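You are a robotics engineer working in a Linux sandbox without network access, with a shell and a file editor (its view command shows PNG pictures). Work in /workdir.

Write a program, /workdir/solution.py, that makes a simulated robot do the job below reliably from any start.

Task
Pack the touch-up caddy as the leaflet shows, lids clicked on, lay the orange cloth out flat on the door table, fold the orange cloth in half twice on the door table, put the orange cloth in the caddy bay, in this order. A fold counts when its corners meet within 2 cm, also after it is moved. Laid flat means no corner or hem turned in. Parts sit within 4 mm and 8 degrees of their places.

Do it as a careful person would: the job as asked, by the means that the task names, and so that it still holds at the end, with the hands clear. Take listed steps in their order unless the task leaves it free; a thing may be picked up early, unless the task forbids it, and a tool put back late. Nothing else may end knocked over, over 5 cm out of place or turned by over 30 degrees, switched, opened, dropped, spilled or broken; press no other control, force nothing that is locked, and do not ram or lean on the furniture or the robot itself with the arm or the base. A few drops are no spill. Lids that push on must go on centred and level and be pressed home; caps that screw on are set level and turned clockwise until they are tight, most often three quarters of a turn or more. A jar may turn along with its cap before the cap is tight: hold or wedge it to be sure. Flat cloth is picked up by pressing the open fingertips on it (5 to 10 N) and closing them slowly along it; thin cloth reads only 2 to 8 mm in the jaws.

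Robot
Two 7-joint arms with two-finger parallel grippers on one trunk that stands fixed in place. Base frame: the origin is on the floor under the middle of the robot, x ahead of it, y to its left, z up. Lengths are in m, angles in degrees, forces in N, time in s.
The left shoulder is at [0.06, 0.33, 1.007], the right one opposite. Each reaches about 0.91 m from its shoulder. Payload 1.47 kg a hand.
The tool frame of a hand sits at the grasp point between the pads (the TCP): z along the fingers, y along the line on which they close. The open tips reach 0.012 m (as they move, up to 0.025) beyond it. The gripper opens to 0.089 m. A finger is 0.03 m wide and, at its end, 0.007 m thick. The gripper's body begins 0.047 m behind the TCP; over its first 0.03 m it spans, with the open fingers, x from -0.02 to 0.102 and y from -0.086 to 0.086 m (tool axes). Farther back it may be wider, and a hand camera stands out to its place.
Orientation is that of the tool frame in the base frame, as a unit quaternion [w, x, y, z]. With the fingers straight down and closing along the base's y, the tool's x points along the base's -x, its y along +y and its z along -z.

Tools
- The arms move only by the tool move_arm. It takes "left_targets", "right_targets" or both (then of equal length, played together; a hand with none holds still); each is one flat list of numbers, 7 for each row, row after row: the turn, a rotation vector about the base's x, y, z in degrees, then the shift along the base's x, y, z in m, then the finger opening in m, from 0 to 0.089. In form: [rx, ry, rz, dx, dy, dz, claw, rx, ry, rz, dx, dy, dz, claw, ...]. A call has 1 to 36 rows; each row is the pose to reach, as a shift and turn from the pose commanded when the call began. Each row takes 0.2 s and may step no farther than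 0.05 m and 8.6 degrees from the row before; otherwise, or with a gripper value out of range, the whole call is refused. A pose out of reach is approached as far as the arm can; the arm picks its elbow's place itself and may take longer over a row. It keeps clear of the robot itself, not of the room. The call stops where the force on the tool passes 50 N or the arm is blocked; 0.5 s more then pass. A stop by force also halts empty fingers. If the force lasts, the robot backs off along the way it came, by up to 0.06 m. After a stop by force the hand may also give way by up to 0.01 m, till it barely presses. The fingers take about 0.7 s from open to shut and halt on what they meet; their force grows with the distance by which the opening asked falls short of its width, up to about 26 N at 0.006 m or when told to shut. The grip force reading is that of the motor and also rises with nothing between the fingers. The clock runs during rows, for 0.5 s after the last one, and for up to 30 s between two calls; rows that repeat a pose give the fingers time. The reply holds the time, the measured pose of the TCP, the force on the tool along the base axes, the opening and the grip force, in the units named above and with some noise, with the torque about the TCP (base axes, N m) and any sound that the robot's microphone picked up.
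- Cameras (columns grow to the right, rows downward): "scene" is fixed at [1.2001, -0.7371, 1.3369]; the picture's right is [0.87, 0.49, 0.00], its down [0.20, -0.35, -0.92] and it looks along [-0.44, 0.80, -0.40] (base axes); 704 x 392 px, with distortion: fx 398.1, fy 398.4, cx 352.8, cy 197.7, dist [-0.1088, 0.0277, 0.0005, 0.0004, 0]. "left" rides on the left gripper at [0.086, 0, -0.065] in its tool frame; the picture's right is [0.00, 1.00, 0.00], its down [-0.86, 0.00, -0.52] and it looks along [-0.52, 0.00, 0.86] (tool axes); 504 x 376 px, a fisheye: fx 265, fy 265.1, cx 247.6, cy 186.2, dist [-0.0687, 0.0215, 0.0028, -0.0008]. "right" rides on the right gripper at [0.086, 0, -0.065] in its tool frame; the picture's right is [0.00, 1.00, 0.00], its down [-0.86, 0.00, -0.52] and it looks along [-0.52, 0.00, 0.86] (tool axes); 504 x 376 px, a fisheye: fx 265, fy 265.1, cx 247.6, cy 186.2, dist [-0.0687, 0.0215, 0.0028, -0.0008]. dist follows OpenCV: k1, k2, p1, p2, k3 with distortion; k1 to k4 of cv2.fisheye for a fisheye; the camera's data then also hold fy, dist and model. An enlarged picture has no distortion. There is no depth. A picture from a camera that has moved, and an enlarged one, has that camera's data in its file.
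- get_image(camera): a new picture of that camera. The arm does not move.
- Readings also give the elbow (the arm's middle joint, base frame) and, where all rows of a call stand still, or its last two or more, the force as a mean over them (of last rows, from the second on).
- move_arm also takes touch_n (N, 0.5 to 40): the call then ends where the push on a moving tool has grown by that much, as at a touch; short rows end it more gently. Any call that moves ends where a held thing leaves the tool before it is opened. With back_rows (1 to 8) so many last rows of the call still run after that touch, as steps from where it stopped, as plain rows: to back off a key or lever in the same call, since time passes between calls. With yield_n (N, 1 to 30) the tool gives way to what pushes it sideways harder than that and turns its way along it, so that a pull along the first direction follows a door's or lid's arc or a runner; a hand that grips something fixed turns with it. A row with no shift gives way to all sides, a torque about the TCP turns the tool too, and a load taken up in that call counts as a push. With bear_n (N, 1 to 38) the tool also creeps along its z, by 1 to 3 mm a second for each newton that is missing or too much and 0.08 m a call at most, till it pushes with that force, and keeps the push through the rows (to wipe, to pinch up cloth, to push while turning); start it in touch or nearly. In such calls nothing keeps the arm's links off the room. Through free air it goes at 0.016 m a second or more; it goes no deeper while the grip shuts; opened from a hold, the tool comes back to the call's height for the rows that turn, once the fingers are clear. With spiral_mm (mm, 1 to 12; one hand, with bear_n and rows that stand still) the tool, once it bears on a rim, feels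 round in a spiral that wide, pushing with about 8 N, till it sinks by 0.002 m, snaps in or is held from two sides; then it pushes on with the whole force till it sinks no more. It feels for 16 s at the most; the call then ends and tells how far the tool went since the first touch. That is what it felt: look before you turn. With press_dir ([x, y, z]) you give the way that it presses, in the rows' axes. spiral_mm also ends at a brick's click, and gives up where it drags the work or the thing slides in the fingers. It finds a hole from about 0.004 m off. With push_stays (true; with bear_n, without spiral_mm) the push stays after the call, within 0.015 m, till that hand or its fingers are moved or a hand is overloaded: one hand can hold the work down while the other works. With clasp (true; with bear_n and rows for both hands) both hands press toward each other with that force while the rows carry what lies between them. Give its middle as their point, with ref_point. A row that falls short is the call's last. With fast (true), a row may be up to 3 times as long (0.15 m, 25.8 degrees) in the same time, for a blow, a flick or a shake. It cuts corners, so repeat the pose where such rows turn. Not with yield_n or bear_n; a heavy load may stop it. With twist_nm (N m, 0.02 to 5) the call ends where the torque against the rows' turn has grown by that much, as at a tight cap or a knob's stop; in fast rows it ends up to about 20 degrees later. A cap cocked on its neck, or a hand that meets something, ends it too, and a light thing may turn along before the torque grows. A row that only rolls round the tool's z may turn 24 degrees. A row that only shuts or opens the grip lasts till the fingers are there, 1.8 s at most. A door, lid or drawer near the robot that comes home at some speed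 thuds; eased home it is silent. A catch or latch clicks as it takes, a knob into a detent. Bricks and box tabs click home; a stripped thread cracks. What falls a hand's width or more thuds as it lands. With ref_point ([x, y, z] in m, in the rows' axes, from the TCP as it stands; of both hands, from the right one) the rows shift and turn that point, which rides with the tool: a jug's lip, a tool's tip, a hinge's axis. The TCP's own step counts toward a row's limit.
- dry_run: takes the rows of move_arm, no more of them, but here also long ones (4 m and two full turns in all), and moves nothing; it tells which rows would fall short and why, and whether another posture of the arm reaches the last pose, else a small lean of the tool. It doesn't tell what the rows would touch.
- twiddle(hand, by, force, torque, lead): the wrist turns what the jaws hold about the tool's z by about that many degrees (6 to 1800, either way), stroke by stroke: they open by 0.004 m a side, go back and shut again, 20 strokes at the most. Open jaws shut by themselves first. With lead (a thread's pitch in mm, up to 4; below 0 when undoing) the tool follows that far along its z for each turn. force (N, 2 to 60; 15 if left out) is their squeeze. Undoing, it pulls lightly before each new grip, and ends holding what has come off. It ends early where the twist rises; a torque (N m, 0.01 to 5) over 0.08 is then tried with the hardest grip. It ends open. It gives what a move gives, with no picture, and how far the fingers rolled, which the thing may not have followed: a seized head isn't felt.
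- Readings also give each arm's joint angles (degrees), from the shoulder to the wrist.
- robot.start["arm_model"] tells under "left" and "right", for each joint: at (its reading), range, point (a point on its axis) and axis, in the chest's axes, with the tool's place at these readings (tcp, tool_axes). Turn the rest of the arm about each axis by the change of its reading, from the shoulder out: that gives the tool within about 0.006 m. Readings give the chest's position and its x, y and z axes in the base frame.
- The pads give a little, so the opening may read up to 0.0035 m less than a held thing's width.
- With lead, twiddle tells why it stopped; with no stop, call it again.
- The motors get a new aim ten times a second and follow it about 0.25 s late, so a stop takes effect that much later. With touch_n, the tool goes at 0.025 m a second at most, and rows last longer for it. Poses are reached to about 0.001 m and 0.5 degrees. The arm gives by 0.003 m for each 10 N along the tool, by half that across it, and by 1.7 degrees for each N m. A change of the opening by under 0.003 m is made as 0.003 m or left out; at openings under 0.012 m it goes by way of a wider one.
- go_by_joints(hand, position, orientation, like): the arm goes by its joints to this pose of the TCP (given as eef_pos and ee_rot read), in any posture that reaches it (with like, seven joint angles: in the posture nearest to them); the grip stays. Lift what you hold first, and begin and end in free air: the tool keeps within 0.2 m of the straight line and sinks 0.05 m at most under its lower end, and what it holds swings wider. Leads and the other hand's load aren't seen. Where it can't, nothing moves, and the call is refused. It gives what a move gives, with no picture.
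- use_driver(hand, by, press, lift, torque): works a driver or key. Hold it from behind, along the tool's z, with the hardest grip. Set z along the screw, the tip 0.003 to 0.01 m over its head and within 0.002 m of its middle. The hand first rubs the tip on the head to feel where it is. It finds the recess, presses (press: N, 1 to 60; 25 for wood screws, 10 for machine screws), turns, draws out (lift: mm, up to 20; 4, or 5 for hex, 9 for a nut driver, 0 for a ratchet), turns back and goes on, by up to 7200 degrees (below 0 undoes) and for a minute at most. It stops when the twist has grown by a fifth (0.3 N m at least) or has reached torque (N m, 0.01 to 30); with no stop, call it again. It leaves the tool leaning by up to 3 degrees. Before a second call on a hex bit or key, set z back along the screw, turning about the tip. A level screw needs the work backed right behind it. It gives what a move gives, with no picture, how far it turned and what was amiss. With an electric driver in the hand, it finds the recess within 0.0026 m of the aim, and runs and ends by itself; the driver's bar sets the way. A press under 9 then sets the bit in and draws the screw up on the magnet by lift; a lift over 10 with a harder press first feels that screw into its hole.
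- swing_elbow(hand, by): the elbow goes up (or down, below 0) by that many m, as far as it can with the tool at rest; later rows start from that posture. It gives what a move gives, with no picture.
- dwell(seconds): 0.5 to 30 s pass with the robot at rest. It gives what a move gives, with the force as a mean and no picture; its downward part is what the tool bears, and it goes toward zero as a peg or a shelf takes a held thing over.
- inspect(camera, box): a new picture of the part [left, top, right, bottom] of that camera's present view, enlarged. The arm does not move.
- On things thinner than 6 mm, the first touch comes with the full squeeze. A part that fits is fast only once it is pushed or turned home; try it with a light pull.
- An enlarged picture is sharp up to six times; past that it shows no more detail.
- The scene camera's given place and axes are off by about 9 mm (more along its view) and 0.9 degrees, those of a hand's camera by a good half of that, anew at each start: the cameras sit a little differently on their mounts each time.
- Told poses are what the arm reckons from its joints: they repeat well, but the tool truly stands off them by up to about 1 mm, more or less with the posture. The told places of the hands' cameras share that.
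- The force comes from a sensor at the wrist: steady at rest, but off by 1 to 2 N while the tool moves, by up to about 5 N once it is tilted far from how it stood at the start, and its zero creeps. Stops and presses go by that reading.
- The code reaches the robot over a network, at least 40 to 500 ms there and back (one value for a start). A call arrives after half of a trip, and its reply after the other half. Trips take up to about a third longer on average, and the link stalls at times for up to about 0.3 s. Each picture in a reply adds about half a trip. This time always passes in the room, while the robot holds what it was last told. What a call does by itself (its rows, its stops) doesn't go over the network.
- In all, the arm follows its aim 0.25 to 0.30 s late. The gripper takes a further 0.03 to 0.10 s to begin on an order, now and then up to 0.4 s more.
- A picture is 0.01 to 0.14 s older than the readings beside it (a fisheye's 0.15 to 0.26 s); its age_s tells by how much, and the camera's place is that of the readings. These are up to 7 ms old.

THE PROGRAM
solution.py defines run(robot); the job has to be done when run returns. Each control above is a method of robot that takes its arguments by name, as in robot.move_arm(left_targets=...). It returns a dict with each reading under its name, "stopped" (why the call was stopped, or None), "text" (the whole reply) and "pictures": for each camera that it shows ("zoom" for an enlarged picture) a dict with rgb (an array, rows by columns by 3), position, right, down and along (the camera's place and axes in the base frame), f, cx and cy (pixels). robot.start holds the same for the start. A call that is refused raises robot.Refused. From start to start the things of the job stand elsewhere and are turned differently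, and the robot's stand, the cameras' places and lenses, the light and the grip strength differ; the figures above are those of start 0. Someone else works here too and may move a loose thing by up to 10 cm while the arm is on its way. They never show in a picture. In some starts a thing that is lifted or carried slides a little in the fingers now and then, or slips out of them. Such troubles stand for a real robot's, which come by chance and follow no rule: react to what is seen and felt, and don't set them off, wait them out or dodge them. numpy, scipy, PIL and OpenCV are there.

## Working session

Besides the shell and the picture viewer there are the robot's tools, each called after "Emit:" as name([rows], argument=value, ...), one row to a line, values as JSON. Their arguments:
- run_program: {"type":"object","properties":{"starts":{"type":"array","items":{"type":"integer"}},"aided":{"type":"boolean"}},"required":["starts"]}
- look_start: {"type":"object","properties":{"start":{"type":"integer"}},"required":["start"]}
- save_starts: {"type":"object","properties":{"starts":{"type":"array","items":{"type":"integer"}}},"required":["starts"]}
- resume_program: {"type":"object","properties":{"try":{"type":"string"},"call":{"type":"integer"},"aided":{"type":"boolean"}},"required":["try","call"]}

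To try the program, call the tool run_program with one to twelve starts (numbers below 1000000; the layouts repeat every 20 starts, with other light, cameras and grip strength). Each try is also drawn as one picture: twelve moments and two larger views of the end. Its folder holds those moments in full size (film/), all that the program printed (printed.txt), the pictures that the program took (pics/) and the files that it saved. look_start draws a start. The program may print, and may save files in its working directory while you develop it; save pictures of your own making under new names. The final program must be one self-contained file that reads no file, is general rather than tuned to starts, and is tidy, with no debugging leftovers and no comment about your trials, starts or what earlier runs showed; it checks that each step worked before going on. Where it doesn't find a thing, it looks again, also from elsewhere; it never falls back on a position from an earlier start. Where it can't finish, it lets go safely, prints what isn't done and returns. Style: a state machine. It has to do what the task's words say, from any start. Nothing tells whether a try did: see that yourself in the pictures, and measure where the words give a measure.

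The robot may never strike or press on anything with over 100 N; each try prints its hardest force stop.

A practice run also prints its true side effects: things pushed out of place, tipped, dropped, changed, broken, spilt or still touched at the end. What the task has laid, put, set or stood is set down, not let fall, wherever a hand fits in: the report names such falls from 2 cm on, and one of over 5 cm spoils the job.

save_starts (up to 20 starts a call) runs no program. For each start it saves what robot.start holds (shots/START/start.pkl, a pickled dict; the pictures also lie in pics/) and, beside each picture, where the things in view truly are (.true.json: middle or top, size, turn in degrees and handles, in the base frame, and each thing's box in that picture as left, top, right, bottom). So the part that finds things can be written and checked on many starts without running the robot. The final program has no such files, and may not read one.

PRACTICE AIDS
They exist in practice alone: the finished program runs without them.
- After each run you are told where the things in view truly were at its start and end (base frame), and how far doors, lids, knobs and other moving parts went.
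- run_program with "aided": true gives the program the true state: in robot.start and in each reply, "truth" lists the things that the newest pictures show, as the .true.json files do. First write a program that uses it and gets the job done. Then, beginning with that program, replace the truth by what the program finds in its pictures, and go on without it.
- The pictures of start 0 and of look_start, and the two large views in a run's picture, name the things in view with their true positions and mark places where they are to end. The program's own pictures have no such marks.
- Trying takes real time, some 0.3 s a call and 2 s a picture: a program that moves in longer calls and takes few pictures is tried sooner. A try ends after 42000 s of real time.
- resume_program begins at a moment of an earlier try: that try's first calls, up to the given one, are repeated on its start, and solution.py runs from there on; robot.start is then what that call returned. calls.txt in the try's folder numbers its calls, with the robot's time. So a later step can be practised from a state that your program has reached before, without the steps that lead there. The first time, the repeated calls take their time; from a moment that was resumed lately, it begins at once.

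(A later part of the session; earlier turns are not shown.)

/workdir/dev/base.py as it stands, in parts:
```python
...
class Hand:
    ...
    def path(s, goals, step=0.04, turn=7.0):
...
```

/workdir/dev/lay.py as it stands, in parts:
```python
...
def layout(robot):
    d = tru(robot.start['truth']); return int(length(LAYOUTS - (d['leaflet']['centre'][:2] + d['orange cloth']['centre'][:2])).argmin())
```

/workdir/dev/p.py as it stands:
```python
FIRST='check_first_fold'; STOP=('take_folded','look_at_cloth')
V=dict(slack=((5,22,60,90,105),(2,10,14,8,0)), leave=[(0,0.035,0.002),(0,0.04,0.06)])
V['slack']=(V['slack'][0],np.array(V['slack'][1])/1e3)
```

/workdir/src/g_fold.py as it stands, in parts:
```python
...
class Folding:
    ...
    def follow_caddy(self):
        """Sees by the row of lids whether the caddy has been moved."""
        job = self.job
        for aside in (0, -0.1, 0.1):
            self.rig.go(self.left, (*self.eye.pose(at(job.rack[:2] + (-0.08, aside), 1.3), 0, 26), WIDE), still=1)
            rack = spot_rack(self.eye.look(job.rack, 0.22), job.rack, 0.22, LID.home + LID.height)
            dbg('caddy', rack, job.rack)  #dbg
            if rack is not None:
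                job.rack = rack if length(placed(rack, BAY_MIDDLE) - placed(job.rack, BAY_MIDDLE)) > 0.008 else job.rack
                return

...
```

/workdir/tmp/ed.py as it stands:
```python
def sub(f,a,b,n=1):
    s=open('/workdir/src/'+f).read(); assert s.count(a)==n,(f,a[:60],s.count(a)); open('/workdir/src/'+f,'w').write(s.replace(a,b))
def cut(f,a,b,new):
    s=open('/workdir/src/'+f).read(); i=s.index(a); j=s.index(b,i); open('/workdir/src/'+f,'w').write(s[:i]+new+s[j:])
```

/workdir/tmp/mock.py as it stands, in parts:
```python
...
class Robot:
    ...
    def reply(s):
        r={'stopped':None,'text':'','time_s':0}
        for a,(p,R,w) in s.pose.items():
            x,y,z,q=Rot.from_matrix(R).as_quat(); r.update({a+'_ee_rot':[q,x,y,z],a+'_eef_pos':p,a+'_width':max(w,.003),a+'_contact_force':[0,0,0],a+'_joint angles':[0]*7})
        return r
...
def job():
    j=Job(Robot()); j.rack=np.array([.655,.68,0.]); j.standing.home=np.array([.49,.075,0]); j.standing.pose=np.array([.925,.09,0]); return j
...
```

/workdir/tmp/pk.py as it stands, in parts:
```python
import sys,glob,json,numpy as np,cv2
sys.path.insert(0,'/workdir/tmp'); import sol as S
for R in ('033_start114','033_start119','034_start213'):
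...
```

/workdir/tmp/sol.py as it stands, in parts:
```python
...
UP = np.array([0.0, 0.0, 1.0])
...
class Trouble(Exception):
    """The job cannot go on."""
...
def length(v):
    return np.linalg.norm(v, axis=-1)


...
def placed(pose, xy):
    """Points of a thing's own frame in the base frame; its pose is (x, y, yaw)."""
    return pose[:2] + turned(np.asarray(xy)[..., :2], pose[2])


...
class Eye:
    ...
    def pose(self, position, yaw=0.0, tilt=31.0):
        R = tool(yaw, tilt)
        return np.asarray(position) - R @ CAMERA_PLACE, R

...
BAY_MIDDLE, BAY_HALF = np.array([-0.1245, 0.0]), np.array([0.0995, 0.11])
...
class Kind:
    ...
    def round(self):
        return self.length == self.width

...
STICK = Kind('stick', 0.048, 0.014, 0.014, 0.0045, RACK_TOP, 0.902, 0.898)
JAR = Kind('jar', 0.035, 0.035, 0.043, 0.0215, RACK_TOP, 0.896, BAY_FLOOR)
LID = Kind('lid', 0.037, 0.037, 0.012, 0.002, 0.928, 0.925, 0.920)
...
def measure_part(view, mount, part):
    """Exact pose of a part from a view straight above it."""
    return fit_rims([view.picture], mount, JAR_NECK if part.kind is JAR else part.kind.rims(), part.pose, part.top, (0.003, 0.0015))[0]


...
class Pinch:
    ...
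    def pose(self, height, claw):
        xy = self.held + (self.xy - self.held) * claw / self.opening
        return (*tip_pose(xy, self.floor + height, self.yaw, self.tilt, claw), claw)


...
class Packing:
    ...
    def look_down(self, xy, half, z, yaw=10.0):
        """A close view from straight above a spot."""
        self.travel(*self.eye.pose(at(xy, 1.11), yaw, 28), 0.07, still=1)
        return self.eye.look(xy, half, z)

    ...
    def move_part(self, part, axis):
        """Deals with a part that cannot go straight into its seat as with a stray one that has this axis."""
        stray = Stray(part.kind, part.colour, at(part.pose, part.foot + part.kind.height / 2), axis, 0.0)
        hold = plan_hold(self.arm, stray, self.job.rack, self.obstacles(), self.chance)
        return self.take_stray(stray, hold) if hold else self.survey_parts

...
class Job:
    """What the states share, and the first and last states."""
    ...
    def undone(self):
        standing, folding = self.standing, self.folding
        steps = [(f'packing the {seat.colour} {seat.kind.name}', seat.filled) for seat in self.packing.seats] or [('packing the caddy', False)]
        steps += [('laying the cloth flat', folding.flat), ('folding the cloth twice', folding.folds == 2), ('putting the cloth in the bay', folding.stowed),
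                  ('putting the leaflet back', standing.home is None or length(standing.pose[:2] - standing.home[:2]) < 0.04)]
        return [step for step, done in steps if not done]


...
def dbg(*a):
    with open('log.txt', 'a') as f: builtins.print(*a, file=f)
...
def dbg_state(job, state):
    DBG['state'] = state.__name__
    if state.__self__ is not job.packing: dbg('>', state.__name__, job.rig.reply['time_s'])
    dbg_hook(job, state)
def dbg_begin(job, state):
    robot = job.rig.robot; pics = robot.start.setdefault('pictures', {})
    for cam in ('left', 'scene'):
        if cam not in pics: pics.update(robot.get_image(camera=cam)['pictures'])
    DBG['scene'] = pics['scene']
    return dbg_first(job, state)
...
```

```bash
cd /workdir; cat > tmp/e.py <<'E'
import sys; sys.path.insert(0,'/workdir/tmp')
from ed import *
sub('g_fold.py',"""                job.rack = rack if length(placed(rack, BAY_MIDDLE) - placed(job.rack, BAY_MIDDLE)) > 0.008 else job.rack
""","""                job.rack = rack if length(rack[:2] - job.rack[:2]) > 0.012 or abs(rack[2] - job.rack[2]) > 6 else job.rack
""")
E
python tmp/e.py; cat > dev/x16.py <<'E'
import traceback, time
def run(robot):
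    t0 = time.time(); job = Job(robot); state = dbg_begin(job, job.get_ready); P = job.packing; after = [job.give_up, job.withdraw]; errors = 0
    flip = 'truth' in robot.start and layout(robot) in FLIP
    while state:
        try:
            dbg_state(job, state); name = state.__name__; minutes = (time.time() - t0) / 60
            if name == 'choose_part' and flip and all(s.filled for s in P.seats if s.kind in (STICK, JAR)):
                flip = False; lid = min((p for p in P.loose if p.kind is LID), key=lambda p: p.pose[1]); P.loose.remove(lid); dbg('FLIP', round(minutes))
                lid.pose = measure_part(P.look_down(lid.pose, 0.05, lid.top), job.eye.mount, lid); state = P.move_part(lid, -UP); continue
            if name in ('note_place', 'fold_first', 'bring_back'): dbg('AT', name, round(minutes))
            if name in ('lay_anew', 'lay_from_both_hands', 'choose_part') and minutes > CAP: raise Trouble('CAP')
            state = state()
        except (Trouble, robot.Refused) as e:
            dbg('TROUBLE', e, traceback.format_exc()[-500:] if 'CAP' not in str(e) else ''); state = after.pop(0) if after else None
        except Exception:
            dbg('ERROR', traceback.format_exc()[-700:]); errors += 1
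            state = None if errors > 3 else P.survey_parts if state.__self__ is P else job.folding.look_at_cloth
    dbg('UNDONE', job.undone(), job.rig.reply['time_s'], round((time.time() - t0) / 60))
E
echo "FLIP = (1, 8); CAP = 125" > dev/p.py; ./mk.sh; cp solution.py tmp/sol.py; python -m pyflakes tmp/sol.py 2>&1 | head; sed -n 1,30p tmp/mk2.py | cut -c1-200; timeout 500 python tmp/mk2.py 2>&1 | tail -12 | cut -c1-200
```

```text
python3.13: No module named pyflakes
from mock import *
log=[]; sol.dbg=lambda *a:log.append(a); sol.dbg_move=sol.dbg_near=sol.dbg_shot=sol.dbg_save=lambda *a:None; sol.table_edge=lambda *a:.37; n=Counter()
for k,d in enumerate(outlines(sys.argv[1])):
    o=d['o']; j=job(); F=j.folding; F.outline=o; F.see=lambda *a:o; F.last=d['last']; F.eye.look=lambda *a:None; F.find_corner=lambda c,a:c; F.failures=k%3
    st=F.look_at_cloth(); n[st.__name__,F.next]+=1; st()
    if .5<o.share<.54 and o.gaps.max()<.011: print(d['id'],F.fold_second().__name__,F.left.p,F.right.p); F.take_folded(); F.stow()
print(n)
Traceback (most recent call last):
  File "/workdir/tmp/mk2.py", line 3, in <module>
    for k,d in enumerate(outlines(sys.argv[1])):
                                  ~~~~~~~~^^^
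IndexError: list index out of range
```

```bash
cd /workdir; cat mk.sh; cat dev/p.py; wc -l src/*
```

```text
#!/bin/bash
# mk.sh [experiment files]: dev build;  mk.sh final: without debug lines
cd /workdir
if [ "$1" = final ]; then cat src/[a-h]_*.py | grep -v '#dbg' > solution.py; else cat src/[a-h]_*.py src/z_dbg.py "$@" > solution.py; fi
python -m py_compile solution.py
FLIP = (1, 8); CAP = 125
   224 src/a_motion.py
   150 src/b_vis.py
   278 src/c_parts.py
   226 src/c_strays.py
    48 src/d_stand.py
   190 src/e_cloth.py
   385 src/f_pack.py
   500 src/g_fold.py
    58 src/h_job.py
    60 src/z_dbg.py
  2119 total
```

```bash
cd /workdir; ./mk.sh; cp solution.py tmp/sol.py; timeout 500 python tmp/mk2.py 034 2>&1 | tail -30
```

```text
Counter()
```

```bash
cd /workdir; cat tmp/mk2.py; ls; cat dev/lay.py dev/x16.py; cat src/z_dbg.py
```

```text
from mock import *
log=[]; sol.dbg=lambda *a:log.append(a); sol.dbg_move=sol.dbg_near=sol.dbg_shot=sol.dbg_save=lambda *a:None; sol.table_edge=lambda *a:.37; n=Counter()
for k,d in enumerate(outlines(sys.argv[1])):
    o=d['o']; j=job(); F=j.folding; F.outline=o; F.see=lambda *a:o; F.last=d['last']; F.eye.look=lambda *a:None; F.find_corner=lambda c,a:c; F.failures=k%3
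    st=F.look_at_cloth(); n[st.__name__,F.next]+=1; st()
    if .5<o.share<.54 and o.gaps.max()<.011: print(d['id'],F.fold_second().__name__,F.left.p,F.right.p); F.take_folded(); F.stow()
print(n)
__pycache__
dev
mk.sh
pics
runs
shots
solution.py
src
src_023
src_028
src_030
src_031
src_032
src_033
src_034
start0
tmp
LAYOUTS = np.array([[0.491, 0.071, 0.712, 0.401], [0.534, 0.081, 0.627, 0.358], [0.51, 0.027, 0.69, 0.305], [0.47, 0.07, 0.733, 0.427], [0.508, 0.084, 0.735, 0.378], [0.492, 0.083, 0.67, 0.346], [0.498, 0.08, 0.634, 0.336], [0.487, 0.085, 0.669, 0.398], [0.488, 0.073, 0.641, 0.341], [0.537, -0.015, 0.695, 0.285], [0.485, 0.072, 0.749, 0.396], [0.538, -0.017, 0.691, 0.309], [0.543, 0.023, 0.669, 0.29], [0.485, 0.074, 0.705, 0.364], [0.547, 0.077, 0.73, 0.419], [0.478, 0.086, 0.618, 0.329], [0.51, 0.081, 0.604, 0.365], [0.47, 0.07, 0.726, 0.369], [0.502, 0.077, 0.625, 0.361], [0.517, 0.083, 0.726, 0.36]])
def layout(robot):
    d = tru(robot.start['truth']); return int(length(LAYOUTS - (d['leaflet']['centre'][:2] + d['orange cloth']['centre'][:2])).argmin())
import traceback, time
def run(robot):
    t0 = time.time(); job = Job(robot); state = dbg_begin(job, job.get_ready); P = job.packing; after = [job.give_up, job.withdraw]; errors = 0
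    flip = 'truth' in robot.start and layout(robot) in FLIP
    while state:
        try:
            dbg_state(job, state); name = state.__name__; minutes = (time.time() - t0) / 60
            if name == 'choose_part' and flip and all(s.filled for s in P.seats if s.kind in (STICK, JAR)):
                flip = False; lid = min((p for p in P.loose if p.kind is LID), key=lambda p: p.pose[1]); P.loose.remove(lid); dbg('FLIP', round(minutes))
                lid.pose = measure_part(P.look_down(lid.pose, 0.05, lid.top), job.eye.mount, lid); state = P.move_part(lid, -UP); continue
            if name in ('note_place', 'fold_first', 'bring_back'): dbg('AT', name, round(minutes))
            if name in ('lay_anew', 'lay_from_both_hands', 'choose_part') and minutes > CAP: raise Trouble('CAP')
            state = state()
        except (Trouble, robot.Refused) as e:
            dbg('TROUBLE', e, traceback.format_exc()[-500:] if 'CAP' not in str(e) else ''); state = after.pop(0) if after else None
        except Exception:
            dbg('ERROR', traceback.format_exc()[-700:]); errors += 1
            state = None if errors > 3 else P.survey_parts if state.__self__ is P else job.folding.look_at_cloth
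    dbg('UNDONE', job.undone(), job.rig.reply['time_s'], round((time.time() - t0) / 60))


import builtins, pickle
from itertools import combinations
np.set_printoptions(precision=3, suppress=True, linewidth=220)
DBG = dict(n=0, stop=None, state='')
def dbg(*a):
    with open('log.txt', 'a') as f: builtins.print(*a, file=f)
def tru(things):
    d = {}
    for t in things or []: d.setdefault(t['name'], t)
    return d
def true_near(things, xy):
    c = [t for t in things or [] if 'centre' in t and 'yaw' in t]
    t = min(c, key=lambda t: np.linalg.norm(np.array(t['centre'][:2]) - xy[:2]), default=None)
    return t and (t['centre'], t['yaw'], t.get('tilt'))
def heard(rig): return [l.replace('the force on the tool changed by as much as was asked; ', 'TOUCH').replace("the commanded pose now lies on the row's line, as far along as the tool got", '').replace('stopped in ', '') for l in rig.reply['text'].split('\n') if not l.startswith(('left_', 'right_', 'time', 'chest', 'left joints', 'right joints', 'hardest', 'stops so'))][:3]
def dbg_move(rig, part, options):
    miss = {a.side: ((a.p - t[-1][0]) * 1e3).round() for a, t in part.items()}
    with open('joints.txt', 'a') as f: builtins.print(rig.reply['time_s'], DBG['state'], *[(a.side[0], a.p, np.round(a.joints).astype(int).tolist()) for a in part], heard(rig) or '', file=f)
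    if 'touch_n' not in options and 'bear_n' not in options and (rig.reply['stopped'] or max(length(m) for m in miss.values()) > 5): dbg('  !move', rig.reply['time_s'], miss, str(heard(rig))[:400])
def dbg_save(im, tag):
    im = np.ascontiguousarray(im); cv2.putText(im, '%s %s' % (DBG.get('k', ''), tag), (5, im.shape[0] - 8), 0, 0.7, (255, 255, 255)); cv2.imwrite('see%02d.png' % DBG['n'], im); DBG['n'] += 1
def dbg_cloth(s):
    o = s.outline; c = tru(s.eye.truth).get('orange cloth'); C = np.array(c['own_corners']) if c else np.zeros((4, 3))
    dbg('SEE', DBG['n'], DBG['state'], s.last, 't', s.rig.reply['time_s'], 'share %.3f' % o.share, 'sides', (o.sides * 1e3).round(), 'gaps', (o.gaps * 1e3).round(), c and c['lies_open'], 'd', (np.array([length(a - b) for a, b in combinations(C, 2)]) * 1e3).round(), 'z', (C[:, 2] * 1e3 - 880).round())
    im = np.clip(o.plan.rgb, 0, 255).astype(np.uint8)[..., ::-1].copy()
    for t in o.tips: cv2.putText(im, '%d' % t.angle, tuple(o.plan.cells(t.xy).astype(int).tolist()), 0, 0.4, (255, 255, 255))
    for k, q in enumerate(C): cv2.circle(im, tuple(o.plan.cells(q).astype(int).tolist()), 2, (255, 0, 0), -1); cv2.putText(im, 'abcd'[k], tuple((o.plan.cells(q + 0.012 * at(unit(o.middle - q[:2]), 0)) + (-4, 4)).astype(int).tolist()), 0, 0.45, (255, 60, 0))
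    with open('outlines.pkl', 'ab') as f: pickle.dump(dict(n=DBG['n'], rgb=o.plan.rgb.astype(np.uint8), origin=o.plan.origin, wood=s.job.wood, C=C, last=s.last), f)
    big = np.full((430, 500, 3), 60, np.uint8); h, w = min(im.shape[0], 430), min(im.shape[1], 500); big[(430 - h) // 2:(430 - h) // 2 + h, (500 - w) // 2:(500 - w) // 2 + w] = im[:h, :w]
    dbg_save(big, '%s %s' % (DBG['state'][:11], s.last or ''))
def dbg_shot(s, tag, xy, half=0.19, z=0.98):
    cam = DBG['scene']; d = (at(xy, z) - cam['position']) @ np.stack([cam['right'], cam['down'], cam['along']], 1); u = np.array([cam['cx'], cam['cy']]) + cam['f'] * d[:2] / d[2]; h = cam['f'] * half / d[2]
    try: r = s.rig.robot.inspect(camera='scene', box=[int(v) for v in (*np.clip(u - (h, 0.86 * h), 0, (660, 350)), *np.clip(u + (h, 0.86 * h), 40, (704, 392)))])
    except Exception as e: return dbg('no shot', e)
    c = tru(r.get('truth')).get('orange cloth'); dbg('SHOT', DBG['n'], tag, s.left.width, s.right.width, c and c['own_corners']); dbg_save(cv2.resize(r['pictures']['zoom']['rgb'][..., ::-1], (500, 430)), tag)
def dbg_stand(s, pose):
    t = tru(s.eye.truth).get('leaflet'); dbg('stand', pose, round(spot_stand.score, 2), t and (t['centre'], t['yaw']))
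def dbg_state(job, state):
    DBG['state'] = state.__name__
    if state.__self__ is not job.packing: dbg('>', state.__name__, job.rig.reply['time_s'])
    dbg_hook(job, state)
def dbg_begin(job, state):
    robot = job.rig.robot; pics = robot.start.setdefault('pictures', {})
    for cam in ('left', 'scene'):
        if cam not in pics: pics.update(robot.get_image(camera=cam)['pictures'])
    DBG['scene'] = pics['scene']
    return dbg_first(job, state)
def dbg_hook(job, state): pass
def dbg_first(job, state): return state
def dbg_views(s, views, kind, colour, xy):
    with open('views.pkl', 'ab') as f: pickle.dump(dict(pics=[v.picture for v in views], kind=kind.name, colour=colour, xy=xy, things=s.eye.truth, mount=s.eye.mount, rack=s.job.rack, wood=s.job.wood, known=[(p.kind.name, p.colour, p.cloud()) for p in s.known()]), f)
def dbg_carry(s, route): return route
def dbg_near(s, tag):
    ims = []
    for arm in s.rig.arms:
        r = s.rig.robot.inspect(camera=arm.side, box=[98, 80, 398, 304]); ims.append(cv2.resize(r['pictures']['zoom']['rgb'][..., ::-1], (288, 215)))
        if arm is s.left: c = tru(r.get('truth')).get('orange cloth')
    dbg('NEAR', DBG['n'], tag, c and c['own_corners']); dbg_save(np.pad(np.vstack(ims), ((0, 0), (106, 106), (0, 0))), tag)
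```

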